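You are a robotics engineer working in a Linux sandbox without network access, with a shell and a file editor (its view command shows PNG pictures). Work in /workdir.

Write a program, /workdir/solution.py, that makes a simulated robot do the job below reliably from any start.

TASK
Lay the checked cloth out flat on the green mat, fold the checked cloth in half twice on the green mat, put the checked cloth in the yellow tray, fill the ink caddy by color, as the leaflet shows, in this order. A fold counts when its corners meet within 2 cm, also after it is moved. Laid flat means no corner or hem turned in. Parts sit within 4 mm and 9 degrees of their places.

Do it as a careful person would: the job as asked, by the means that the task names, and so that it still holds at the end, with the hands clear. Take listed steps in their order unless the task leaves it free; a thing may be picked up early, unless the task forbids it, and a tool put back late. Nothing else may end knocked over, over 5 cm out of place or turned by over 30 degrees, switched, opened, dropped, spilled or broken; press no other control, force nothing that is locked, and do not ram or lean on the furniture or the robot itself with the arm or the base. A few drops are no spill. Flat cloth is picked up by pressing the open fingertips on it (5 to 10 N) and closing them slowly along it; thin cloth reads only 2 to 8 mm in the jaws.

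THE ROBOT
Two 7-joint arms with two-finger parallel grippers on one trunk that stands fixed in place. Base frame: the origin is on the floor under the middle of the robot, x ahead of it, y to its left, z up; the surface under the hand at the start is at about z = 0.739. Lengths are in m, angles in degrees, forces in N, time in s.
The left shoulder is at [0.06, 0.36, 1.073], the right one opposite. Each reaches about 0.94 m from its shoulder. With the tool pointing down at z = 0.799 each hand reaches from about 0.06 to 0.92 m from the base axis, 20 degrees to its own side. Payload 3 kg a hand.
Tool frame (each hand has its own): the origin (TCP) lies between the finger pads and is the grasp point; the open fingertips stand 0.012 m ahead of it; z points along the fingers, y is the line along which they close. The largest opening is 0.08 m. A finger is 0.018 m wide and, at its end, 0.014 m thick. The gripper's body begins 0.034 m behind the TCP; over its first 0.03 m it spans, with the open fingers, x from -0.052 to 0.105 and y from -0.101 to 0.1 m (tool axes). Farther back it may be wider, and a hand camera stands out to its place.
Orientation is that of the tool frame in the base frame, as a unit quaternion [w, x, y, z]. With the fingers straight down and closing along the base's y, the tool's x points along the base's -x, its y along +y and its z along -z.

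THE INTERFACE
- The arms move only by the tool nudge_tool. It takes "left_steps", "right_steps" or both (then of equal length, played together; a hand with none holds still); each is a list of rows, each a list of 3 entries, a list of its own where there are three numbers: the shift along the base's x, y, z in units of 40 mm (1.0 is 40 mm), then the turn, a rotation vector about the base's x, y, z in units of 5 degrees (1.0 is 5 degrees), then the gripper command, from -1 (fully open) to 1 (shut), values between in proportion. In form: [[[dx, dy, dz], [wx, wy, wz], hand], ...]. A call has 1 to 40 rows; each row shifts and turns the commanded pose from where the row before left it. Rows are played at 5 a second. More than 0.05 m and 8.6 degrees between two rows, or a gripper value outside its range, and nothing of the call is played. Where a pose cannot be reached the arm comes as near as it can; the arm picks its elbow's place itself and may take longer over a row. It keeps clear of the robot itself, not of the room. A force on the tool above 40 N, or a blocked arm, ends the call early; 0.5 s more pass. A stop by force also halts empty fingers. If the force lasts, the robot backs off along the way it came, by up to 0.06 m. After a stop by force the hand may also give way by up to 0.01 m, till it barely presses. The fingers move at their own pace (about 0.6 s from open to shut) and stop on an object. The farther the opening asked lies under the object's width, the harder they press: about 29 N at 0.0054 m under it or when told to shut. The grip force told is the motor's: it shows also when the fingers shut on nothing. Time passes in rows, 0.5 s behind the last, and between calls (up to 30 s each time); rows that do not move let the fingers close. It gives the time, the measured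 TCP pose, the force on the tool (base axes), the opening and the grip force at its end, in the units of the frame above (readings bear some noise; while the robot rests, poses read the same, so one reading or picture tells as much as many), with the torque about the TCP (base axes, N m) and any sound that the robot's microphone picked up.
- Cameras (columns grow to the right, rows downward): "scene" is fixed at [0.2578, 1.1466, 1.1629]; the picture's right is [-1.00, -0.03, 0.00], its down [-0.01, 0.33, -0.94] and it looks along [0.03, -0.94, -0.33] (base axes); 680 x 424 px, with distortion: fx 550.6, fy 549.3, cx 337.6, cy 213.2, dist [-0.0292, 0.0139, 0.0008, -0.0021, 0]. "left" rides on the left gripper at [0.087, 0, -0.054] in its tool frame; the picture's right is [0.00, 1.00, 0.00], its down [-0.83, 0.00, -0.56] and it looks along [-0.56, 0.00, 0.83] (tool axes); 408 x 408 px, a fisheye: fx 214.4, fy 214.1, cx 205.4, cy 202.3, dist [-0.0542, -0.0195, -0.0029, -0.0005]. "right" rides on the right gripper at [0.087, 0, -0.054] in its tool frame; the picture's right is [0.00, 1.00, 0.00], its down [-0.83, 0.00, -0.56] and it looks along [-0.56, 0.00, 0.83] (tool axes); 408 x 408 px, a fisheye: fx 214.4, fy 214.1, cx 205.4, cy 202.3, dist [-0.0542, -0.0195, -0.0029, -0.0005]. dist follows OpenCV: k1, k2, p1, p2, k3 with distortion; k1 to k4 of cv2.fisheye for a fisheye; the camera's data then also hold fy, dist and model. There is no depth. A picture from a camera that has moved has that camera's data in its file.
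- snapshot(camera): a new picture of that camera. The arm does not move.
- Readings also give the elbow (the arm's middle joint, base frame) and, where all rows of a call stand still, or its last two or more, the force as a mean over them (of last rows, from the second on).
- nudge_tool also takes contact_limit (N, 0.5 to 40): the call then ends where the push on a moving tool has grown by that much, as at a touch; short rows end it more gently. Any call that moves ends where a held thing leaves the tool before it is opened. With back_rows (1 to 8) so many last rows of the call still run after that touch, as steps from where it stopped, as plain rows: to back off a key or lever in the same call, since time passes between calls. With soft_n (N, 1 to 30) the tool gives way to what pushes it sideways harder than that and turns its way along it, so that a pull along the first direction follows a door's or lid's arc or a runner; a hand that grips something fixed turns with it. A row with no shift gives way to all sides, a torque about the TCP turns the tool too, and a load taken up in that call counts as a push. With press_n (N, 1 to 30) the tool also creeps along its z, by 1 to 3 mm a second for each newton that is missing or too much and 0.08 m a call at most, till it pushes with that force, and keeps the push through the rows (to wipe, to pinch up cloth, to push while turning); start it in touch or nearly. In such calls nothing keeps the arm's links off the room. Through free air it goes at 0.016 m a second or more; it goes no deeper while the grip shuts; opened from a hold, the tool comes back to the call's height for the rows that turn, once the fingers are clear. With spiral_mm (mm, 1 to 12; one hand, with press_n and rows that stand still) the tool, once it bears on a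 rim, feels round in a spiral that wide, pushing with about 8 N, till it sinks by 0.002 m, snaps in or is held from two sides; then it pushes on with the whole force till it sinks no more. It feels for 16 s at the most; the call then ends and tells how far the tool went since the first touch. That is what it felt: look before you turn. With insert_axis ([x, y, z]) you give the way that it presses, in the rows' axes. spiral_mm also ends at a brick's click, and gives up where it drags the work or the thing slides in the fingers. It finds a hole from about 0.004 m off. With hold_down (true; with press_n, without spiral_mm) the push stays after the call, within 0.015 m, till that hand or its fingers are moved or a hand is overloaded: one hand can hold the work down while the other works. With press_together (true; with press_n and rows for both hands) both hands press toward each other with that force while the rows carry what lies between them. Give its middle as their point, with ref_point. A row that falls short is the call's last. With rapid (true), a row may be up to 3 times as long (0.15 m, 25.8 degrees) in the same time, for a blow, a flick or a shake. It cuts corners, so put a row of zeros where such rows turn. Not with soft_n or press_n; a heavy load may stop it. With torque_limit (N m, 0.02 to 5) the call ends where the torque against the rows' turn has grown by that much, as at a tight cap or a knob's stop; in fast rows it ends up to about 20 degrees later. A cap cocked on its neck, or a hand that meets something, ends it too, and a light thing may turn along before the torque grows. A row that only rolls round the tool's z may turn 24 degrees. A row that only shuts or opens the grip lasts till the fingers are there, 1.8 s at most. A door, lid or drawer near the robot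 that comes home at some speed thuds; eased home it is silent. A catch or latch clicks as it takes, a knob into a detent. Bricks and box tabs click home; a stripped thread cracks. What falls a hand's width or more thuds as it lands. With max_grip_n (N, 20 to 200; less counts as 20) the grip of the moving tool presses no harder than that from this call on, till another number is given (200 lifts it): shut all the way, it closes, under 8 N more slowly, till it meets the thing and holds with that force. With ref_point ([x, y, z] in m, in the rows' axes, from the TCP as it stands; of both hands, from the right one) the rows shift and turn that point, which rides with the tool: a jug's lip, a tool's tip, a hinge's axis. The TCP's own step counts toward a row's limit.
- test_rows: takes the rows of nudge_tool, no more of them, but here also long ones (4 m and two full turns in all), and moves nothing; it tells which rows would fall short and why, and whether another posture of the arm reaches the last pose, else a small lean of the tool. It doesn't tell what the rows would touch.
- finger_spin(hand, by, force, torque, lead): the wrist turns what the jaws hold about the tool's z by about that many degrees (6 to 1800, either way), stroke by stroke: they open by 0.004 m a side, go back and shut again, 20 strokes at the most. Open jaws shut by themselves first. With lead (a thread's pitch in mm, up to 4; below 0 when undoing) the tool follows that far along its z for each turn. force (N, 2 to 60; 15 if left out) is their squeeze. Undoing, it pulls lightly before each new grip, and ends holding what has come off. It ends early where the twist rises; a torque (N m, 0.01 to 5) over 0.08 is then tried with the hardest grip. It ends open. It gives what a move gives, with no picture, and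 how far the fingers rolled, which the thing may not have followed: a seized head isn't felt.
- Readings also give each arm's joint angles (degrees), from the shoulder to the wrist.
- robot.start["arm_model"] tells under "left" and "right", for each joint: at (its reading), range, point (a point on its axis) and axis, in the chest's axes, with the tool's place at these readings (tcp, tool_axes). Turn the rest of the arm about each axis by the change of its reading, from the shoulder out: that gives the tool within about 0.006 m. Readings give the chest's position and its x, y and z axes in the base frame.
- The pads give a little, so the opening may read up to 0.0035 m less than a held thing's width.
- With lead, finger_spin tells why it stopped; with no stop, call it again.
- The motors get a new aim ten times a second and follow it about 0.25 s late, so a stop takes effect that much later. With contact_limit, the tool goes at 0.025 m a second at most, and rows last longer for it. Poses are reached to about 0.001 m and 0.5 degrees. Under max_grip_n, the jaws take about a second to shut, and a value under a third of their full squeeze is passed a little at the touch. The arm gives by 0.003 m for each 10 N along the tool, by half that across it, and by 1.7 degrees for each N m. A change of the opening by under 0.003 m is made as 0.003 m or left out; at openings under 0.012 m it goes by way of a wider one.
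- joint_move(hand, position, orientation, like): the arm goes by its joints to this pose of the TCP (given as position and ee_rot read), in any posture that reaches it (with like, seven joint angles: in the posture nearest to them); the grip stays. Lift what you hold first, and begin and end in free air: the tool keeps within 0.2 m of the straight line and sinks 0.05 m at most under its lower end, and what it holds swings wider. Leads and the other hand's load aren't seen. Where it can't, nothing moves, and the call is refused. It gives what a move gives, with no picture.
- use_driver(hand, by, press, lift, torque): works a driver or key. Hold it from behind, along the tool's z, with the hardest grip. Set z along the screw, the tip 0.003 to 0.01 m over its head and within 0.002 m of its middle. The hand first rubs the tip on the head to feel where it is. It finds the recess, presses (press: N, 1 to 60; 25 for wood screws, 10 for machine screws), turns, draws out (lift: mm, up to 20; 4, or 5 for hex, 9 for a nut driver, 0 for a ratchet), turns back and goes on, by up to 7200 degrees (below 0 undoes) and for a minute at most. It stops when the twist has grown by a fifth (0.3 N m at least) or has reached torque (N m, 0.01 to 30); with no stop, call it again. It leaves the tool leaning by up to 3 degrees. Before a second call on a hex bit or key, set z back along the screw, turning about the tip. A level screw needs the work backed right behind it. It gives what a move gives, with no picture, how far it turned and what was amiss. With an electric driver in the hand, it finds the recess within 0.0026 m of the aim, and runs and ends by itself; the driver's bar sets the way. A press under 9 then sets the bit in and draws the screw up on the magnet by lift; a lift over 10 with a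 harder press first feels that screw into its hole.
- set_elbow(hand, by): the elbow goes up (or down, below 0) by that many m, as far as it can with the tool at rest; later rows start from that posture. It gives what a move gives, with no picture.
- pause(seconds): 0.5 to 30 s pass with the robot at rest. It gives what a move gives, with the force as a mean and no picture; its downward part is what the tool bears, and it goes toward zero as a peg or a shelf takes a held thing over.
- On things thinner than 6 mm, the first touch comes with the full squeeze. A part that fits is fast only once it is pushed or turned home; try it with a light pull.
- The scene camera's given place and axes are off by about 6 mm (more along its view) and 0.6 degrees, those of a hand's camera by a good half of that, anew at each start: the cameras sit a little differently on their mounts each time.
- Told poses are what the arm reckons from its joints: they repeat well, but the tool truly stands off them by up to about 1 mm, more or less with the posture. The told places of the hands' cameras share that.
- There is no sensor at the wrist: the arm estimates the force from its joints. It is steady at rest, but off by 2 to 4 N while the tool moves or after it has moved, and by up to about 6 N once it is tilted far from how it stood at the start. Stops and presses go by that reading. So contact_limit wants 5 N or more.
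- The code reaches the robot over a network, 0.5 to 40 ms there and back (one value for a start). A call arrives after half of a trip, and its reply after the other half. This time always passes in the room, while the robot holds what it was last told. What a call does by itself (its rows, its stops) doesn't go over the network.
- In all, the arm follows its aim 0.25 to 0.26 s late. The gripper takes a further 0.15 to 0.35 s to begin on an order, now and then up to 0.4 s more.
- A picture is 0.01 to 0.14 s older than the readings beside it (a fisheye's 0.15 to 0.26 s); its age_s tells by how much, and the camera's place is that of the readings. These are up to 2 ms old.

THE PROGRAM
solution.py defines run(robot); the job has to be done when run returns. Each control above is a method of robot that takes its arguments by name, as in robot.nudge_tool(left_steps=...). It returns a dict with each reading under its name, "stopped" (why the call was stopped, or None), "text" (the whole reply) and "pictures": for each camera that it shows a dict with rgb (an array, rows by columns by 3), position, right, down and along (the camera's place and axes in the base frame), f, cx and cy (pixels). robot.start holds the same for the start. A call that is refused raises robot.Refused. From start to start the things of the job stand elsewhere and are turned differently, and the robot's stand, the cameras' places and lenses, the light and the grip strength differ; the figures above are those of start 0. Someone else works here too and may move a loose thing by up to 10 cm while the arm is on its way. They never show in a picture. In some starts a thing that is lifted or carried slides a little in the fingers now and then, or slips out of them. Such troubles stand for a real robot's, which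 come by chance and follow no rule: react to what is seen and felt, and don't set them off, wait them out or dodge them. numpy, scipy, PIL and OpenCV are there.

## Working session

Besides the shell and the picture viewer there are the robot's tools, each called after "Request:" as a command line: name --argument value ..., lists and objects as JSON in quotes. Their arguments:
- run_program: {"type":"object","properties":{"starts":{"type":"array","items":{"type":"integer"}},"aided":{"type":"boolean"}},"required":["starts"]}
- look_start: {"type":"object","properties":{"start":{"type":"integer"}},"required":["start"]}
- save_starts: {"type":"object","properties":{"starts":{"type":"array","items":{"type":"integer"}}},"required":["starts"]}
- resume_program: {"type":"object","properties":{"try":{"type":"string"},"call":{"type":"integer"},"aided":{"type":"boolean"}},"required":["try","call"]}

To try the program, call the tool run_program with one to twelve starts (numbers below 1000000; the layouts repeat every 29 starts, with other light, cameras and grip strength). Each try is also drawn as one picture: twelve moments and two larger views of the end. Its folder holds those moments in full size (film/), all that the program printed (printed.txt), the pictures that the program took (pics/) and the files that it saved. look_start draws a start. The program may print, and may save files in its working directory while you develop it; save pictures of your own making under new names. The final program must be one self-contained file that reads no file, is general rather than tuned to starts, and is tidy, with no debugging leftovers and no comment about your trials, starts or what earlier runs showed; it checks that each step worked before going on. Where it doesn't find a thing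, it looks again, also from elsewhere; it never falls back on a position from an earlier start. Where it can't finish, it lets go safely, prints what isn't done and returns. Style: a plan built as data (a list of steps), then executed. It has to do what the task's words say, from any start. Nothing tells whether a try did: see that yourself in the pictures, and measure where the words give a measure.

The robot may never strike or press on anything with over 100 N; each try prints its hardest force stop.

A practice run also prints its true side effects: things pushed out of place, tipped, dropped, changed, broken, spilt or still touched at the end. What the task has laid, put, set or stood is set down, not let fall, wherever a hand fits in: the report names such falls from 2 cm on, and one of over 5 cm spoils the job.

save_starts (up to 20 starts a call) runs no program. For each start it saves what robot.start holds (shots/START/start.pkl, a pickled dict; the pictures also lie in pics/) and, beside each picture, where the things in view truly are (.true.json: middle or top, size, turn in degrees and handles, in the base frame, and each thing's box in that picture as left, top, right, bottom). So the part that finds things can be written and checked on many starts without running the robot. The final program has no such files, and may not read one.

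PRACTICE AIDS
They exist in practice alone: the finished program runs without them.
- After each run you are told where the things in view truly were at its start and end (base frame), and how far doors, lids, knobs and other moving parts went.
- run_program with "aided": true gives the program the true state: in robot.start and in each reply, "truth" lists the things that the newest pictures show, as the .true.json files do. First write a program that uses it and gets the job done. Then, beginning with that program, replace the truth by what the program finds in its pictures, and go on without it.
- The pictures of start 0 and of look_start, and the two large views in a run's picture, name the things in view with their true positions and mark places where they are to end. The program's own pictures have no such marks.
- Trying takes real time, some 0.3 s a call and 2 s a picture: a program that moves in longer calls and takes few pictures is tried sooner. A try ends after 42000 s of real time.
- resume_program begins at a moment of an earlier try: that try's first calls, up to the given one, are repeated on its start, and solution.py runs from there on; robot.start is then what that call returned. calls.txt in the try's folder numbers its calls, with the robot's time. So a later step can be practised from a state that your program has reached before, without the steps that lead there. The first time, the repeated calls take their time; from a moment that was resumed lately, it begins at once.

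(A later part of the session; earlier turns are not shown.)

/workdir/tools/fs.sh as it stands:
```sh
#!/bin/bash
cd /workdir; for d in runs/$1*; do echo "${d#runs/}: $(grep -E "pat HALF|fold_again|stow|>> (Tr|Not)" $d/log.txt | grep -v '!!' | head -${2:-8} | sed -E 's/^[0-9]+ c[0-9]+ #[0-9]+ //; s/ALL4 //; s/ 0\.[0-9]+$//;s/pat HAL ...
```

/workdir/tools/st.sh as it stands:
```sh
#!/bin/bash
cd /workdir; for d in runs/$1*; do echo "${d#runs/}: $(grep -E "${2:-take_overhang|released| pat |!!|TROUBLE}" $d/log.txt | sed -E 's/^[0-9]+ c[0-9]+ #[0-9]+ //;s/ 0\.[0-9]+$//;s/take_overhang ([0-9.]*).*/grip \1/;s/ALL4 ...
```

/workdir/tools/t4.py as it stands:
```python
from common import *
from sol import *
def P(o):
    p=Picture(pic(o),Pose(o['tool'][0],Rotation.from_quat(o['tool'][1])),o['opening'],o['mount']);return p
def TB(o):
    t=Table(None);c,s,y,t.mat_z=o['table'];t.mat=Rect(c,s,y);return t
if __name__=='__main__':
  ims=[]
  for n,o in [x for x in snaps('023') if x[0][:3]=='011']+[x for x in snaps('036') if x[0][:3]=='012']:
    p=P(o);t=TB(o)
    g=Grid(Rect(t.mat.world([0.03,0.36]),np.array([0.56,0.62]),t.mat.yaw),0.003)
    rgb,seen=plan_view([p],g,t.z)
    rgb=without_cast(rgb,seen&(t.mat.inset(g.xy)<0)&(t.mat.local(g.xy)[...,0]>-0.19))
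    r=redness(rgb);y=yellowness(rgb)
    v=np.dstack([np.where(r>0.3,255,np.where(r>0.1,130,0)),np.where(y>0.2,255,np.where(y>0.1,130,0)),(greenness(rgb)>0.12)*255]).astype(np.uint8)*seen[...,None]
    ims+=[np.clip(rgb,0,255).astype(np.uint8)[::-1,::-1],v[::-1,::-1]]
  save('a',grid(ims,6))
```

```bash
cd /workdir; for s in 410 33 44; do echo == $s; grep -v '!!' runs/185_start$s/log.txt | grep -v survey | cut -c1-150; done; echo == 421;  grep -v '!!' runs/185_start421/log.txt | grep -v -E 'survey|sight|slide' | cut -c1-130 | head -50; cat tools/sn.py tools/hv.py; cat tools/hv.sh
```

```text
== 410
>> Done: find the mat and the table's edge
   sight [12] at [-117,329] size [126,159] yaw 40.3 area 0.21 gaps [3,33,7,24]
82 c42 #13 comb [[131,-15,2],[-17,113,4],[-190,23,4],[50,0,4]] 0.4
   sight [14, 15] at [-29,34] size [279,137] yaw -6.2 area 0.39 gaps [39,44,21,26]
113 c56 #16 comb [[-57,-127,2],[87,22,4],[-13,196,4],[-154,-45,5]] 0.54
   sight [17, 18] at [-13,28] size [183,259] yaw -28.9 area 0.51 gaps [45,5,3,7]
142 c70 #19 comb [[-176,-18,7],[52,-59,4],[124,127,3],[-167,82,5]] 0.57
   sight [20, 21] at [-12,20] size [281,181] yaw 10.6 area 0.55 gaps [8,1,4,43]
175 c84 #22 comb [[-216,170,11],[-219,-114,0],[77,-130,6],[74,167,4]] 0.97
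   sight [23, 24] at [-51,14] size [269,291] yaw -0.4 area 0.86 gaps [6,2,15,3]
   sight [25, 26] at [-51,14] size [270,290] yaw -0.5 area 0.86 gaps [7,1,15,3]
196 c102 #27 slide 11.5 sides [293, 287, 296, 298] top 14 0.97
196 c103 #28 square_up [[-141,184,14],[-142,-103,3],[154,-116,6],[153,182,4]] 0.97
   sight [29, 30] at [13,29] size [292,291] yaw -1.2 area 0.94 gaps [6,4,8,2]
   sight [31, 32] at [14,29] size [294,291] yaw -1.0 area 0.95 gaps [7,5,9,2]
222 c123 #33 slide sides [294, 297, 298, 290] top 13 0.99
222 c124 #34 square_up [[-174,177,8],[-168,-121,3],[131,-116,6],[120,174,5]] 0.99
   sight [35, 36] at [-15,22] size [296,293] yaw 0.2 area 0.96 gaps [8,7,2,3]
246 c140 #37 slide 11.5 sides [296, 290, 298, 298] top 11 1.0
246 c141 #38 square_up [[-147,184,10],[-148,-107,3],[151,-118,6],[149,180,4]] 1.0
   sight [39, 40] at [9,28] size [295,296] yaw -1.0 area 0.97 gaps [5,3,7,1]
>> Done: lay the cloth out flat on the mat
   sight [41, 42] at [10,26] size [296,295] yaw -0.9 area 0.97 gaps [5,4,7,1]
275 c161 #43 slide 11.5 sides [298, 299, 298, 294] top 10 1.0
275 c162 #44 square_up [[-225,182,1],[-224,-118,-3],[75,-119,5],[73,175,5]] 1.0
   sight [45, 46] at [-54,24] size [263,295] yaw -0.3 area 0.86 gaps [3,4,5,2]
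303 c180 #47 take_overhang 2.0 sides [286, 297, 297, 295] top 33 0.98
   tilt 30
316 c191 #49 take_overhang 2.0 2.0 sides [285, 289, 287, 296] top 34 0.97
   tilt 30
330 c197 #51 lay_over HALF [[6,2,1],[0,1,1]] top 18 0.51
348 c202 #52 pat HALF [[6,2,1],[-1,1,2]] top 14 0.51
   sight [53, 54] at [-7,19] size [144,289] yaw 2.3 area 0.47 gaps [3,3,1,4]
>> Done: fold the cloth in half
   hold left -90 0 0.09 -26
   sight [55, 56] at [-7,18] size [144,291] yaw 2.2 area 0.47 gaps [2,2,1,4]
375 c218 #57 slide HALF [[3,-6,1],[0,2,2]] top 14 0.51
   sight [58] at [-58,94] size [255,147] yaw 0.8 area 0.42 gaps [2,3,8,3]
   follow [4,1] 0.4
397 c232 #59 take_overhang 3.0 HALF [[3,-7,1],[0,2,2]] top 34 0.5
   tilt 30
411 c238 #61 lay_over ALL4 12 [[-4,-2,1],[4,1,-4],[6,-6,-2]] x674 top 30 0.26
411 c239 #62 fold_again ALL4 12 [[-4,-2,1],[4,1,-4],[6,-6,-2]] x674 top 30 0.26
   sight [63] at [-5,97] size [150,149] yaw -0.1 area 0.25 gaps [5,3,2,1]
>> Done: fold the cloth in half again
   hold left -90 0 0.00 20
   sight [66] at [-4,97] size [151,149] yaw -0.1 area 0.25 gaps [5,4,2,2]
440 c256 #67 slide ALL4 14 [[1,5,1],[-2,-5,-6],[-8,-2,-7]] x367 top 27 0.26
   sight [68] at [-126,-1] size [147,146] yaw -43.3 area 0.22 gaps [4,1,44,2]
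   follow [-2,2] 1.7
471 c273 #69 take_overhang 4.5 ALL4 12 [[0,5,2],[0,-5,-5],[-3,-4,4]] x383 top 43 0.25
   tilt 30
492 c284 #72 stow ALL4 14 [[-5,3,1],[4,-5,-6],[-5,-6,-6]] x577 top 37 0.24
   sight [74] at [166,341] size [149,140] yaw -18.6 area 0.23 gaps [2,9,7,7]
>> Done: put the cloth in the tray
>> Done: take the hands clear
== 33
>> Done: find the mat and the table's edge
   sight [12] at [-116,329] size [120,171] yaw 27.4 area 0.21 gaps [14,32,13,27]
82 c42 #13 comb [[136,15,1],[-37,109,2],[-71,-30,4],[44,12,1]] 0.32
   sight [14, 15] at [-3,27] size [234,129] yaw -2.7 area 0.31 gaps [31,30,13,40]
114 c56 #16 comb [[-51,-107,1],[78,67,2],[-106,99,24],[-160,0,1]] 0.41
   sight [17, 18] at [-30,31] size [200,187] yaw -29.9 area 0.41 gaps [23,32,0,7]
143 c70 #19 comb [[-132,5,1],[88,-42,1],[21,125,9],[-103,111,1]] 0.44
   sight [20, 21] at [-2,26] size [214,187] yaw 9.3 area 0.44 gaps [22,18,3,30]
175 c84 #22 comb [[-234,97,-14],[-199,-97,0],[100,-85,1],[52,125,1]] 0.7
   sight [23, 24] at [-54,-1] size [262,218] yaw 4.5 area 0.63 gaps [10,9,19,5]
207 c98 #25 comb [[78,214,2],[-205,155,1],[-185,-106,1],[107,-88,1]] 0.92
   sight [26, 27] at [-42,37] size [288,275] yaw 3.7 area 0.89 gaps [5,14,0,4]
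   sight [28, 29] at [-42,38] size [287,276] yaw 3.4 area 0.89 gaps [7,14,1,4]
229 c116 #30 slide 11.8 sides [303, 294, 275, 293] top 14 0.95
229 c117 #31 square_up [[158,183,2],[-136,165,1],[-140,-111,1],[153,-120,1]] 0.95
   sight [32, 33] at [12,23] size [297,285] yaw -1.1 area 0.95 gaps [1,2,4,3]
   sight [34, 35] at [12,22] size [298,286] yaw -0.8 area 0.95 gaps [1,1,3,4]
256 c137 #36 slide 11.8 11.8 sides [290, 293, 297, 293] top 9 0.96
256 c138 #37 square_up [[127,186,2],[-167,180,1],[-167,-118,1],[126,-105,1]] 0.96
   sight [38, 39] at [-19,28] size [297,296] yaw -0.3 area 0.97 gaps [1,1,1,13]
280 c154 #40 slide 11.8 sides [300, 296, 289, 298] top 9 0.99
280 c155 #41 square_up [[151,181,2],[-146,170,1],[-147,-120,1],[152,-119,1]] 0.99
   sight [42, 43] at [3,22] size [298,293] yaw -0.3 area 0.97 gaps [1,1,1,4]
>> Done: lay the cloth out flat on the mat
   sight [44, 45] at [2,21] size [300,293] yaw -0.3 area 0.98 gaps [0,1,1,4]
308 c175 #46 slide 11.8 sides [293, 296, 297, 295] top 8 0.98
308 c176 #47 square_up [[72,187,2],[-224,178,-3],[-218,-120,-7],[77,-106,1]] 0.98
   sight [48, 49] at [-55,28] size [260,297] yaw 0.3 area 0.85 gaps [2,4,2,11]
336 c194 #50 take_overhang 1.9 sides [295, 284, 293, 296] top 27 0.97
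   tilt 30
350 c205 #52 take_overhang 1.9 1.9 sides [295, 284, 289, 291] top 27 0.97
   tilt 30
364 c211 #54 lay_over HALF [[10,5,-2],[11,4,-2]] top 15 0.51
381 c216 #55 pat HALF [[10,5,-2],[11,3,-2]] top 12 0.51
   sight [56, 57] at [-3,38] size [147,294] yaw 0.3 area 0.48 gaps [2,6,1,2]
>> Done: fold the cloth in half
   hold left -90 0 0.09 -26
   sight [58, 59] at [-3,37] size [147,296] yaw -0.3 area 0.48 gaps [1,7,1,3]
408 c232 #60 slide HALF [[7,-9,-2],[5,-10,-1]] top 12 0.51
   sight [61] at [-59,97] size [254,146] yaw 3.6 area 0.41 gaps [6,7,1,0]
   follow [1,10] 3.9
430 c246 #62 take_overhang 3.0 HALF [[7,-9,-2],[1,-9,-10]] top 28 0.5
   tilt 30
444 c252 #64 lay_over sides [112, 11, 10, 95] top 23 0.26
444 c253 #65 fold_again sides [112, 11, 10, 95] top 23 0.26
   sight [66] at [-7,100] size [147,145] yaw 5.2 area 0.24 gaps [6,4,1,1]
>> Done: fold the cloth in half again
   hold left -90 0 0.00 20
   sight [69] at [-8,98] size [147,145] yaw 5.2 area 0.24 gaps [6,4,1,1]
473 c270 #70 slide sides [112, 12, 10, 96] top 22 0.27
   sight [71] at [-127,1] size [145,148] yaw -43.1 area 0.22 gaps [5,1,45,1]
   follow [2,8] 2.9
506 c287 #72 take_overhang 3.7 ALL4 85 [[1,11,-2],[75,0,-32],[-3,0,3]] x386 top 42 0.24
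   tilt 30
527 c298 #75 stow sides [178, 11, 14, 162] top 39 0.2
   sight [77] at [163,338] size [120,143] yaw -33.2 area 0.18 gaps [3,22,1,26]
>> Done: put the cloth in the tray
>> Done: take the hands clear
== 44
>> Done: find the mat and the table's edge
   sight [12] at [-119,317] size [165,127] yaw -43.3 area 0.22 gaps [9,5,37,24]
85 c44 #13 comb [[38,197,5],[-170,51,5],[53,14,1],[60,60,1]] 0.45
   sight [14, 15] at [-54,70] size [206,216] yaw 8.1 area 0.44 gaps [5,21,79,12]
117 c58 #16 comb [[100,-64,3],[-40,166,4],[-228,124,-15],[-196,-71,0]] 0.71
   sight [17, 18] at [-47,46] size [277,218] yaw 0.4 area 0.64 gaps [53,2,1,4]
149 c72 #19 comb [[-134,-112,2],[121,0,4],[58,208,2],[-138,154,1]] 0.71
   sight [20, 21] at [-12,36] size [236,275] yaw 3.7 area 0.71 gaps [13,10,5,47]
   sight [22, 23] at [-12,37] size [237,277] yaw 3.0 area 0.71 gaps [16,12,5,46]
170 c90 #24 slide 11.9 11.6 sides [293, 273, 222, 210] top 15 0.75
170 c91 #25 square_up [[-52,-152,2],[195,-34,3],[146,183,3],[-60,142,1]] 0.75
   sight [26, 27] at [64,8] size [223,299] yaw 3.3 area 0.74 gaps [5,6,6,34]
208 c107 #28 comb [[-215,37,0],[-6,-135,4],[162,-7,4],[42,158,1]] 0.71
   sight [29, 30] at [-20,-4] size [288,224] yaw 25.8 area 0.70 gaps [14,13,40,8]
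241 c121 #31 comb [[78,201,7],[-202,105,2],[-99,-138,7],[114,-95,1]] 0.84
   sight [32, 33] at [-27,21] size [283,276] yaw 12.1 area 0.83 gaps [3,17,25,23]
   sight [34, 35] at [-28,21] size [279,275] yaw 12.1 area 0.82 gaps [4,18,25,22]
261 c139 #36 slide 11.9 sides [300, 299, 276, 263] top 19 0.92
261 c140 #37 square_up [[151,184,2],[-146,140,2],[-108,-134,8],[155,-117,1]] 0.92
   sight [38, 39] at [14,17] size [293,289] yaw 3.9 area 0.93 gaps [6,9,11,11]
   sight [40, 41] at [12,16] size [290,288] yaw 3.9 area 0.92 gaps [6,9,11,10]
288 c160 #42 slide 11.9 11.7 sides [289, 296, 290, 289] top 9 0.97
288 c161 #43 square_up [[130,179,2],[-167,180,4],[-171,-111,7],[118,-110,1]] 0.97
   sight [44, 45] at [-25,28] size [298,293] yaw -2.3 area 0.96 gaps [2,1,4,11]
312 c177 #46 slide 11.9 sides [298, 299, 281, 291] top 10 0.98
312 c178 #47 square_up [[151,182,2],[-148,163,4],[-141,-118,8],[151,-117,1]] 0.98
   sight [48, 49] at [3,21] size [300,293] yaw 0.6 area 0.97 gaps [4,1,4,3]
>> Done: lay the cloth out flat on the mat
   sight [50, 51] at [1,21] size [299,294] yaw 0.2 area 0.97 gaps [2,1,4,4]
340 c198 #52 slide 11.9 sides [291, 299, 287, 292] top 7 0.97
340 c199 #53 square_up [[80,180,3],[-220,176,0],[-220,-111,2],[72,-111,1]] 0.97
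   sight [54, 55] at [-56,27] size [259,296] yaw -0.3 area 0.85 gaps [7,3,3,7]
367 c217 #56 take_overhang 1.9 sides [291, 293, 284, 292] top 24 0.96
   tilt 30
382 c228 #58 take_overhang 1.9 2.0 sides [291, 293, 280, 283] top 24 0.96
   tilt 30
396 c234 #60 lay_over HALF [[12,3,-2],[5,-1,-2]] top 16 0.49
413 c240 #61 pat HALF [[12,3,-2],[7,-1,-2]] top 18 0.5
   sight [62, 63] at [-5,32] size [145,290] yaw -0.8 area 0.47 gaps [3,4,3,2]
>> Done: fold the cloth in half
   hold right 90 0 -0.06 -10
   sight [64, 65] at [-5,31] size [146,290] yaw -1.1 area 0.47 gaps [2,4,1,1]
440 c256 #66 slide HALF [[5,-11,-2],[0,-7,-1]] top 15 0.48
   sight [67] at [-59,-56] size [253,146] yaw 2.6 area 0.41 gaps [4,7,2,4]
   follow [2,4] 2.2
458 c269 #68 take_overhang 2.6 HALF [[5,-11,-2],[-2,-7,-9]] top 29 0.48
   tilt 30
472 c275 #70 lay_over ALL4 22 [[-7,-10,4],[-12,-18,3],[5,-10,-2]] x756 top 24 0.27
472 c276 #71 fold_again ALL4 22 [[-7,-10,4],[-12,-18,3],[5,-10,-2]] x756 top 24 0.27
   sight [72] at [-6,-55] size [151,149] yaw 1.8 area 0.25 gaps [10,3,2,2]
>> Done: fold the cloth in half again
   hold left -90 0 0.00 20
   sight [75] at [-6,-54] size [151,150] yaw 1.7 area 0.25 gaps [10,4,2,2]
508 c294 #76 slide ALL4 24 [[-1,12,3],[-3,23,4],[-11,4,-5]] x445 top 24 0.27
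   sight [77] at [-124,-1] size [147,150] yaw -43.2 area 0.23 gaps [5,1,44,8]
   follow [-1,1] 0.9
529 c308 #78 take_overhang 4.3 ALL4 27 [[-2,13,4],[-3,25,8],[-4,4,5]] x464 top 40 0.24
   tilt 30
549 c319 #81 stow ALL4 24 [[-10,6,2],[-18,14,3],[-10,-4,-2]] x732 top 28 0.23
   sight [83] at [163,325] size [146,132] yaw -10.2 area 0.21 gaps [4,17,4,3]
>> Done: put the cloth in the tray
>> Done: take the hands clear
== 421
>> Done: find the mat and the table's edge
86 c44 #13 comb [[46,179,3],[-150,117,7],[63,8,1],[54,45,1]] 0.39
118 c58 #16 comb [[94,-53,3],[-52,181,1],[-222,83,-32],[-207,-47,-1]] 0.62
149 c72 #19 comb [[-116,-106,2],[133,28,1],[12,217,-1],[-117,166,1]] 0.63
181 c86 #22 comb [[-210,57,-1],[-14,-123,1],[164,-2,1],[74,135,1]] 0.62
214 c100 #25 comb [[46,199,2],[-208,66,-1],[-96,-137,1],[95,-94,1]] 0.74
236 c119 #31 square_up [[151,182,2],[-134,106,1],[-93,-126,1],[152,-119,1]] 0.82
275 c135 #34 comb [[152,-88,2],[33,175,1],[-175,144,1],[-150,-110,1]] 0.78
295 c154 #40 square_up [[151,-88,2],[119,201,1],[-134,138,1],[-141,-91,1]] 0.84
333 c170 #43 comb [[-114,-134,2],[151,-52,1],[52,169,1],[-161,126,1]] 0.77
355 c189 #49 square_up [[-116,-122,2],[153,-99,1],[126,147,1],[-107,172,1]] 0.82
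394 c205 #52 comb [[-164,139,2],[-114,-127,1],[130,-40,1],[98,165,1]] 0.78
414 c224 #58 square_up [[-139,156,2],[-99,-122,1],[148,-60,1],[157,145,1]] 0.83
>> Trouble: the cloth does not open out
456 c246 #64 comb [[85,197,2],[-186,107,1],[-82,-131,1],[124,-95,1]] 0.81
477 c265 #70 square_up [[150,180,2],[-141,134,1],[-77,-121,1],[151,-117,1]] 0.85
515 c281 #73 comb [[151,-96,2],[55,181,1],[-174,118,1],[-148,-113,1]] 0.81
536 c300 #79 square_up [[151,-111,2],[143,189,1],[-127,135,1],[-140,-82,1]] 0.84
575 c316 #82 comb [[-126,-132,2],[116,-93,1],[66,173,1],[-144,140,1]] 0.74
594 c335 #88 square_up [[-120,-117,2],[155,-115,1],[129,172,1],[-101,175,1]] 0.84
632 c351 #91 comb [[-167,134,2],[-128,-143,1],[124,-10,1],[107,158,1]] 0.77
665 c365 #94 comb [[102,170,2],[-181,116,1],[-88,-137,1],[107,-129,1]] 0.83
685 c384 #100 square_up [[152,176,1],[-141,140,1],[-73,-127,1],[150,-120,1]] 0.87
723 c400 #103 comb [[139,-111,4],[79,180,1],[-171,120,1],[-163,-106,1]] 0.84
743 c419 #109 square_up [[151,-119,2],[149,180,1],[-134,123,1],[-145,-95,1]] 0.86
781 c435 #112 comb [[-109,-143,2],[122,-97,1],[59,178,1],[-152,141,1]] 0.76
800 c454 #118 square_up [[-113,-118,2],[156,-116,1],[129,173,1],[-104,176,1]] 0.84
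838 c470 #121 comb [[-172,123,3],[-97,-157,1],[120,17,1],[114,161,1]] 0.74
>> Trouble: the cloth does not open out
874 c490 #127 comb [[89,193,5],[-191,122,1],[-67,-120,1],[116,-106,1]] 0.81
894 c509 #133 square_up [[151,179,2],[-143,148,1],[-71,-122,1],[155,-118,1]] 0.87
933 c525 #136 comb [[163,-95,3],[76,190,1],[-172,98,1],[-134,-131,1]] 0.83
953 c544 #142 square_up [[153,-117,2],[148,180,1],[-135,114,1],[-133,-109,1]] 0.86
990 c560 #145 comb [[-106,-145,2],[123,-94,1],[49,175,1],[-160,126,1]] 0.75
1010 c579 #151 square_up [[-109,-121,2],[153,-117,1],[128,170,1],[-104,174,1]] 0.83
1048 c595 #154 comb [[-170,135,2],[-119,-149,1],[126,-1,1],[100,165,1]] 0.75
1081 c609 #157 comb [[109,165,2],[-178,144,1],[-113,-124,1],[118,-98,1]] 0.86
1100 c628 #163 square_up [[152,176,2],[-144,154,1],[-85,-121,1],[151,-121,1]] 0.92
1126 c649 #169 square_up [[127,158,2],[-170,174,1],[-138,-121,1],[102,-128,1]] 0.9
1150 c666 #173 square_up [[150,176,2],[-147,159,1],[-87,-126,1],[152,-121,1]] 0.93
1190 c684 #177 comb [[153,-103,3],[93,192,1],[-165,117,1],[-149,-106,1]] 0.84
1210 c703 #183 square_up [[153,-119,2],[150,179,1],[-135,113,1],[-138,-104,1]] 0.88
1236 c724 #189 square_up [[134,-112,2],[111,185,1],[-158,112,1],[-166,-103,1]] 0.86
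1260 c741 #193 square_up [[150,-121,2],[150,179,1],[-127,118,1],[-149,-93,1]] 0.88
>> Done: take the hands clear
>> Not done: lay the cloth out flat on the mat
>> Not done: fold the cloth in half
>> Not done: fold the cloth in half again
>> Not done: put the cloth in the tray
import sys
from common import *
# usage: sn.py [-s size] [-c cols] run[,n,n-m..] ...
args=sys.argv[1:];size=300;cols=4
while args[0].startswith('-'):
    if args[0]=='-s': size=int(args[1])
    if args[0]=='-c': cols=int(args[1])
    args=args[2:]
ims=[]
for run in args:
  run,*sel=run.split(',')
  S=set()
  for s in sel:
    a,*b=s.split('-');S|=set(range(int(a),int(b[0] if b else a)+1))
  for n,o in snaps(run):
    if S and int(n.split('_')[0]) not in S: continue
    im=pic(o)['rgb']
    if im.shape[1]>500:
        c=o.get('focus')
        if c is None: im=im[80:340,130:390]
        else:
            u,v=project(pic(o),c).astype(int);r=o.get('zoom',110);u=np.clip(u,r,680-r);v=np.clip(v,r,424-r);im=im[v-r:v+r,u-r:u+r]
    else: im=im[::-1,::-1]
    ims.append(lab(cv2.resize(im,(size,size),interpolation=cv2.INTER_AREA if im.shape[0]>size else cv2.INTER_CUBIC),n[:size//10]))
save('a',grid(ims,cols))
import sys,glob,pickle,re
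from multiprocessing import Pool
from t4 import *
def one(d):
    fs=sorted(glob.glob(d+'/snap*look_at_folded*'))
    if len(fs)<2: return
    n=[int(re.search(r'snap(\d+)',f)[1]) for f in fs]
    if n[1]!=n[0]+1: return
    os_=[pickle.load(open(f,'rb')) for f in fs[:2]]
    T={x['name']:x for x in os_[0].get('truth') or []}
    if 'checked cloth' not in T: return
    try:
        t=TB(os_[0]);s=Sight(t,[P(o) for o in os_],0.005)
    except Exception as e: return
    c=np.array(T['checked cloth']['own_corners'])
    e=min((max(np.linalg.norm(c[i]-c[j]) for i,j in p) for p in (((0,1),(3,2)),((0,3),(1,2)))))
    L=s.rect.local(s.outline)
    return d.split('/')[-1],e*1000,np.sort(s.rect.size)*1000,np.sort(Rect.around(s.outline).size)*1000,s.corner_gaps().max()*1000,s.area/CLOTH_SIDE**2
if __name__=='__main__':
    R=[r for r in Pool(6).map(one,sorted(glob.glob('/workdir/runs/1*'))) if r]
    R.sort(key=lambda r:r[1])
    G=[r for r in R if r[1]<14.5];A=np.array([[*r[2],*r[3],r[4],r[5]*1000] for r in G]);print(len(G),'min',A.min(0).round(),'mean',A.mean(0).round(),'max',A.max(0).round())
    for r in R[len(G):]: print(r[0],'%.0f'%r[1],r[2].round(),r[3].round(),'%.0f %.3f'%r[4:])
#!/bin/bash
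cd /workdir/tools; rm -f ../v/a.png; python3 sn.py -s ${3:-300} -c ${4:-6} $(for d in ../runs/$1*; do echo ${d#../runs/},$(ls $d | grep ^snap | grep -E "$2" | cut -c5-7 | sed 's/^0*//' | paste -sd,),999; done)
```

```bash
cd /workdir/tools && python3 sn.py -s 400 -c 4 185_start421,12,14,17,20,26,32,41,50,59,71,80,89 && cat common.py | head -60
```

```text
import pickle,json,numpy as np,cv2
def load(s): return pickle.load(open(f'/workdir/shots/{s}/start.pkl','rb'))
def truth(s):
    out={}
    for c in ('scene','left','right'):
        for t in json.load(open(f'/workdir/shots/{s}/pics/000_{c}.true.json'))['things']:
            out.setdefault(t['name'],{}).update({k:v for k,v in t.items() if k!='box'})
    return out
def save(n,im): cv2.imwrite('/workdir/v/'+n+'.png',im[...,::-1] if im.ndim==3 else im)
def grid(ims,nc):
    h=max(i.shape[0] for i in ims);w=max(i.shape[1] for i in ims)
    nr=-(-len(ims)//nc);G=np.zeros((nr*h,nc*w,3),np.uint8)
    for k,i in enumerate(ims):
        if i.ndim==2:i=np.dstack([i]*3)
        G[k//nc*h:k//nc*h+i.shape[0],k%nc*w:k%nc*w+i.shape[1]]=i
    return G
def lab(im,t):
    im=np.ascontiguousarray(im).copy();cv2.putText(im,str(t),(4,16),0,0.55,(0,0,0),3);cv2.putText(im,str(t),(4,16),0,0.55,(255,255,0),1);return im
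import glob,os
def snaps(run):
    return [(os.path.basename(f)[4:-4],pickle.load(open(f,'rb'))) for f in sorted(glob.glob(f'/workdir/runs/{run}'+('' if 'start' in run else '*')+f'/snap*.pkl'))]
def pic(o): return list(o['pictures'].values())[0]
def project(p,P):
    d=np.asarray(P,float)-p['position'];x=d@np.array(p['right']);y=d@np.array(p['down']);z=d@np.array(p['along'])
    k=p['dist']
    if p['model']=='fisheye':
        r=np.hypot(x,y)+1e-12;t=np.arctan2(r,z);td=t*(1+k[0]*t**2+k[1]*t**4+k[2]*t**6+k[3]*t**8);td=np.where(t>1.35,9,td)
        u=x/r*td;v=y/r*td
    else:
        z=np.maximum(z,1e-3);a=x/z;b=y/z;r2=a*a+b*b;f=1+k[0]*r2+k[1]*r2**2
        u=a*f+2*k[2]*a*b+k[3]*(r2+2*a*a);v=b*f+k[2]*(r2+2*b*b)+2*k[3]*a*b
    return np.stack([p['cx']+p['f']*u,p['cy']+p['fy']*v],-1)
def plane(p,c,ex,ey,w,h,res):
    a=(np.arange(int(w/res))*res-w/2);b=(np.arange(int(h/res))*res-h/2)
    P=np.array(c)+a[None,:,None]*np.array(ex)+b[:,None,None]*np.array(ey)
    uv=project(p,P).astype(np.float32)
    return cv2.remap(p['rgb'],uv[...,0],uv[...,1],cv2.INTER_CUBIC)
def top(p,c,w,h,res): return plane(p,c,[0,-1,0],[-1,0,0],w,h,res)
```

View /workdir/v/a.png

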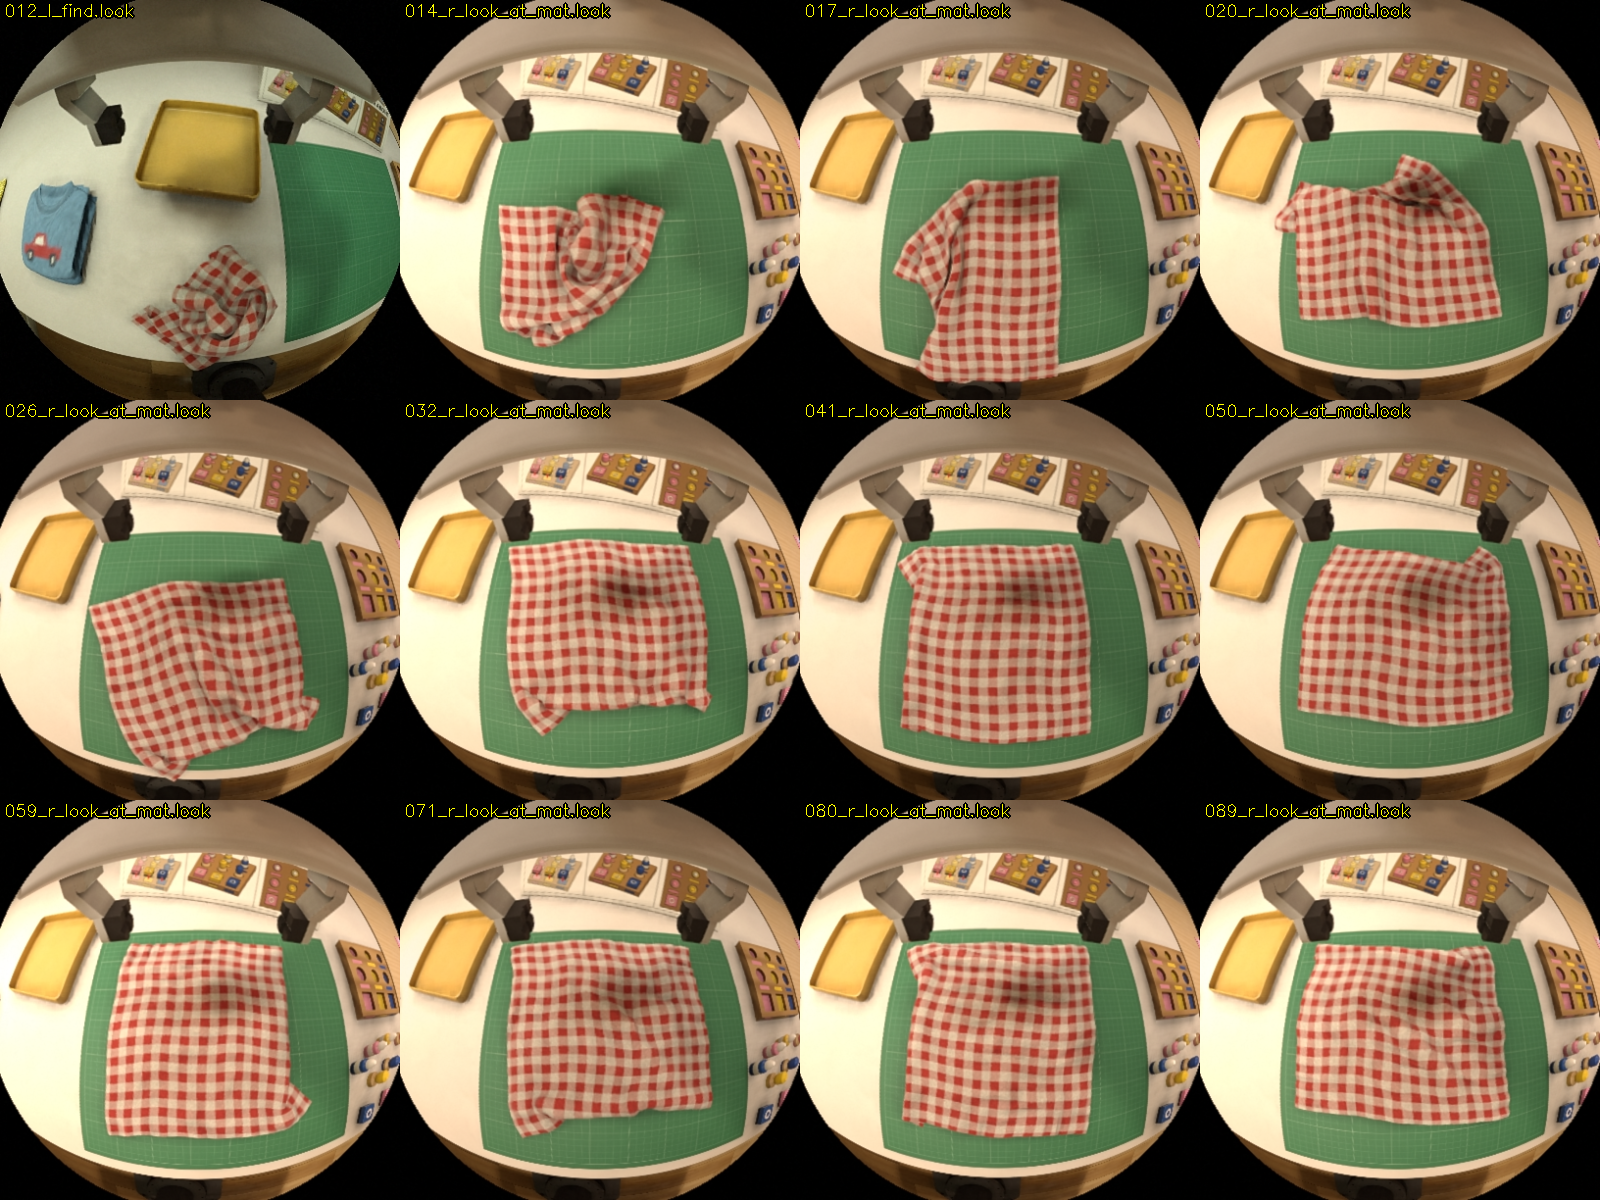

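```bash
cd /workdir && for d in runs/1[3-8]*; do s=${d##*start}; l=$((s%29)); if [ $l = 4 -o $l = 15 -o $l = 20 ]; then if [ -f $d/log.txt ]; then echo "${d#runs/} L$l combs=$(grep -c ' comb ' $d/log.txt) $(grep -E 'pat HALF|pat sides|fold_again|stow|>> (Tr|Done: lay)' $d/log.txt | grep -v '!!' | head -6 | sed -E 's/^[0-9]+ c[0-9]+ #[0-9]+ //; s/ALL4 //; s/ 0\.[0-9]+$//;s/pat HALF/H/;s/fold_again/Q/;s/stow/T/;s/ x[0-9-]+//;s/\],\[/ /g;s/\[\[/(/;s/\]\]/)/;s/>> Done: lay.*/FLAT/;s/>> Trouble: the /!/;s/ top [0-9]+//' | cut -c1-46 | paste -sd'|')"; else echo "${d#runs/} L$l $(grep -v '^Done' $d/printed.txt | head -2 | paste -sd'|')"; fi; fi; done 2>/dev/null
```

```text
141_start15 L15 combs=0 !cloth does not open out
141_start20 L20 combs=0 !cloth does not open out
141_start4 L4 combs=0 !cloth does not open out
142_start15 L15 combs=0 
143_start20 L20 combs=0 
144_start15 L15 combs=0 
145_start20 L20 combs=0 
146_start15 L15 combs=0 !cloth does not open out
146_start20 L20 combs=0 >> Trouble: a hand cannot reach its goal|!cloth is not to be seen
146_start33 L4 combs=0 >> Trouble: a hand cannot reach its goal
146_start4 L4 combs=0 !cloth does not open out
147_start15 L15 combs=0 H (0,23,-18 11,3,-15)|Q sides [27, 110, 113, 27]|T 3.5 HALF (-83,16,14 10,23,-13)|>> CRASH Trouble('the fingers did not catch al
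148_start15 L15 combs=0 !cloth does not open out|T sides [245, 228, 183, 252]|>> CRASH AttributeError("'NoneType' object has
148_start20 L20 combs=0 !cloth does not open out|>> Trouble: a hand cannot reach its goal|T 3.0 sides [183, 205, 91, 231]|>> Trouble: a hand cannot reach its goal|>> Trouble: a hand cannot reach its goal|>> Trouble: a hand cannot reach its goal
148_start4 L4 combs=0 !cloth does not open out|T sides [221, 244, 217, 207]|>> CRASH AttributeError("'NoneType' object has
148_start49 L20 combs=0 >> Trouble: a hand cannot reach its goal|T 4.2 sides [208, 264, 274, 250]|>> CRASH AttributeError("'NoneType' object has
149_start15 L15 combs=0 FLAT
149_start20 L20 combs=0 !cloth does not open out
149_start4 L4 combs=0 !cloth does not open out
149_start44 L15 combs=0 >> Trouble: a hand cannot reach its goal
150_start15 L15 combs=0 !cloth does not open out
150_start20 L20 combs=0 >> Trouble: a hand cannot reach its goal
150_start33 L4 combs=0 FLAT|H (-7,-13,-5 18,-18,1)|Q 79 (59,-46,-2 42,-66,-1 62,-49,3)|T 79 (-48,-44,-6 -65,-16,-18 -61,-48,-12)
150_start4 L4 combs=0 !cloth does not open out
158_start15 L15 combs=0 >> Trouble: end
158_start20 L20 combs=0 >> Trouble: end
158_start33 L4 combs=0 !cloth is not to be seen|!cloth is not to be seen
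158_start4 L4 combs=0 !cloth is not to be seen|!cloth is not to be seen
159_start102 L15 combs=0 >> Trouble: a hand met something on its way|>> Trouble: a hand cannot reach its goal|FLAT|H (-2,1,-2 -8,-13,-11)
159_start107 L20 combs=0 !cloth does not open out|!cloth does not open out|>> Trouble: a hand met something on its way
159_start15 L15 combs=0 >> Trouble: a hand cannot reach its goal|>> Trouble: a hand cannot reach its goal|>> Trouble: a hand cannot reach its goal
159_start20 L20 combs=0 !cloth does not open out|>> Trouble: a hand cannot reach its goal|!cloth does not open out
159_start33 L4 combs=0 >> Trouble: a hand cannot reach its goal|>> Trouble: a hand cannot reach its goal|>> Trouble: a hand cannot reach its goal
159_start4 L4 combs=0 >> Trouble: a hand cannot reach its goal|>> Trouble: a hand cannot reach its goal
159_start44 L15 combs=0 >> Trouble: a hand cannot reach its goal|!cloth does not open out|FLAT|H (23,-29,4 1,6,1)
159_start49 L20 combs=0 !cloth does not open out|!cloth does not open out|!cloth does not open out
159_start62 L4 combs=0 >> Trouble: a hand cannot reach its goal|>> Trouble: a hand cannot reach its goal|>> Trouble: row 1 steps farther than a row can
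159_start73 L15 combs=0 FLAT|H (13,3,8 15,1,10)|Q 78 (1,-1,6 -31,58,7 2,-12,7)|T 73 (-13,-16,21 46,22,9 -17,-12,20)
159_start78 L20 combs=0 !cloth does not open out|!cloth does not open out
159_start91 L4 combs=0 !cloth does not open out|>> Trouble: a hand cannot reach its goal|!cloth does not open out
160_start102 L15 combs=0 
161_start102 L15 combs=0 
162_start15 L15 combs=0 !cloth slipped from the fingers
162_start33 L4 combs=0 
162_start4 L4 combs=0 FLAT|H (5,2,-11 10,42,-4)|Q sides [12, 207, 204, 16]
162_start44 L15 combs=0 >> Trouble: a hand cannot reach its goal
163_start4 L4 combs=0 H (-4,36,-12 44,34,7)|Q sides [37, 263, 240, 42]|T 2.4 sides [33, 238, 240, 39]|>> CRASH Trouble('the fingers did not catch al
164_start4 L4 combs=0 
165_start4 L4 combs=0 H (-5,7,0 -6,11,2)|Q 9 (0,-6,0 -8,-5,-1 -1,-1,-1)|T 17 (-8,-1,-2 4,11,-3 2,2,-3)
166_start44 L15 combs=4 
167_start15 L15 combs=7 
167_start20 L20 combs=4 
167_start4 L4 combs=7 
168_start20 L20 combs=8 !cloth does not open out|>> Trouble: a hand met something on its way
168_start33 L4 combs=5 FLAT|H (4,22,0 28,29,1)
168_start44 L15 combs=5 FLAT|H (5,18,-2 19,24,-1)
168_start49 L20 combs=16 !cloth does not open out|!cloth does not open out
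169_start15 L15 combs=3 FLAT|H (-15,-5,-1 -3,-2,0)|Q 36 (-16,19,2 -19,24,3 16,23,9)|T 2.7 39 (19,-3,-29 19,-4,-30 7,-35,-10)|!fingers did not catch all layers of the cloth|!cloth is not to be seen
169_start20 L20 combs=4 !cloth is not to be seen|!cloth is not to be seen|!cloth is not to be seen|!cloth is not to be seen
169_start33 L4 combs=8 FLAT|H (-12,3,2 -14,14,3)
169_start4 L4 combs=5 FLAT|H (4,3,-2 5,0,-2)|Q 11 (5,0,2 -2,-6,7 4,-5,-2)|T 14 (1,-5,2 -8,4,7 -8,-4,-2)
169_start44 L15 combs=16 >> Trouble: a hand cannot reach its goal|FLAT|H (13,-40,1 -27,-11,9)|Q 51 (-25,-29,-2 -6,-13,-2 -43,-27,0)|T 2.0 57 (-13,46,0 -1,18,-5 -7,51,-26)|!fingers did not catch all layers of the cloth
169_start49 L20 combs=13 !cloth does not open out|>> Trouble: a hand met something on its way|!cloth is not to be seen
169_start62 L4 combs=5 FLAT|H (14,0,-2 14,0,-2)|Q 17 (-1,3,2 -6,-8,2 1,-13,-2)|T 16 (2,-1,2 -8,8,2 -14,1,-2)
169_start73 L15 combs=4 FLAT|H (-6,6,1 -6,6,-3)|Q 9 (-3,-8,-1 -5,-7,-3 2,-2,-2)|T 11 (-9,2,-2 -6,9,-3 -2,-2,-2)
170_start102 L15 combs=2 FLAT|H (16,5,6 -16,15,0)|Q 28 (-13,-16,0 14,-7,1 1,-25,0)|T 33 (-16,24,0 -13,-6,5 -33,6,0)
170_start120 L4 combs=4 FLAT|H (8,3,0 -5,0,1)|Q 12 (-6,-7,-1 -3,4,-4 0,-5,-2)|T 18 (-7,4,0 10,7,-4 -7,0,-4)
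170_start15 L15 combs=2 FLAT|H (-3,12,2 -3,-1,-1)|Q 13 (11,-1,6 5,1,7 9,1,-1)|T 13 (-2,-11,6 -2,-4,7 1,-6,-2)
170_start33 L4 combs=5 FLAT|H (16,-4,-2 6,-1,-2)|Q 34 (-21,-6,2 -31,-14,2 -1,-15,-2)|T 36 (-7,22,-1 -16,32,-1 -13,4,-3)
170_start44 L15 combs=3 FLAT|H (19,11,2 8,6,-4)|Q 27 (-8,9,3 14,10,1 -3,-11,0)|T 28 (5,7,2 3,-17,0 -20,-2,0)
170_start91 L4 combs=4 FLAT|H (-2,12,0 2,8,1)|Q 24 (-4,-1,2 4,2,-4 19,2,-4)|T 25 (-1,5,0 7,0,-9 3,-18,-9)
171_start102 L15 combs=5 FLAT|H (-2,10,1 -7,4,1)|Q 22 (3,-4,6 -10,0,5 11,2,2)|T 27 (-5,-2,7 -3,14,8 6,-10,-3)
171_start207 L4 combs=4 FLAT|H (7,8,-1 2,8,0)|Q 16 (8,0,3 -6,-4,3 9,-6,-2)|T 17 (-2,-6,2 -7,7,2 -5,-9,-2)
171_start218 L15 combs=5 
171_start33 L4 combs=4 FLAT|H (-4,-1,2 -15,-5,2)|Q 21 (-8,-13,-1 13,-9,-4 12,-6,-2)|T 24 (-13,9,1 -4,-12,-4 -1,-10,-2)
171_start44 L15 combs=6 FLAT|H (29,3,-6 2,-1,-9)
171_start91 L4 combs=4 FLAT|H (7,6,0 -7,2,1)|Q 11 (-6,-6,0 -1,0,-4 5,-8,-3)|T 15 (-8,8,0 5,3,-4 -5,-6,-5)
172_start102 L15 combs=5 FLAT|H (7,24,5 38,24,0)
172_start207 L4 combs=4 FLAT|H (11,3,8 16,74,6)|Q sides [123, 13, 12, 107]|T HALF (-9,-6,8 1,87,-15)
172_start33 L4 combs=3 FLAT|H (-29,18,0 15,18,-2)
172_start91 L4 combs=4 FLAT|H (10,9,-15 5,4,-12)|Q 27 (13,7,-9 15,12,-10 23,4,-14)|T 30 (13,-15,-7 19,-15,-8 15,-22,-13)
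174_start20 L20 Trouble: neither arm has room to open out the cloth at the table's edge|Trouble: neither arm has room to open out the cloth at the table's edge
174_start49 L20 Trouble: neither arm has room to open out the cloth at the table's edge|Trouble: neither arm has room to open out the cloth at the table's edge
175_start410 L4 Trouble: the yellow cube is not in the fingers as it should be|Trouble: the yellow cube is not in the fingers as it should be
176_start421 L15 
181_start426 L20 Trouble: neither arm has room to open out the cloth at the table's edge|Trouble: neither arm has room to open out the cloth at the table's edge
185_start33 L4 combs=5 FLAT|H (10,5,-2 11,3,-2)|Q sides [112, 11, 10, 95]|T sides [178, 11, 14, 162]
185_start410 L4 combs=4 FLAT|H (6,2,1 -1,1,2)|Q 12 (-4,-2,1 4,1,-4 6,-6,-2)|T 14 (-5,3,1 4,-5,-6 -5,-6,-6)
185_start421 L15 combs=22 !cloth does not open out|!cloth does not open out
185_start44 L15 combs=5 FLAT|H (12,3,-2 7,-1,-2)|Q 22 (-7,-10,4 -12,-18,3 5,-10,-2)|T 24 (-10,6,2 -18,14,3 -10,-4,-2)
```

```bash
cd /workdir/tools && python3 sn.py -s 330 -c 5 185_start44,67-72 185_start33,61-64,66 185_start410,58-61,63 >/dev/null; python3 sn.py -s 330 -c 5 185_start44,67-70,72 185_start33,61-64,66 185_start410,58-61,63
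```

```text
(no output)
```

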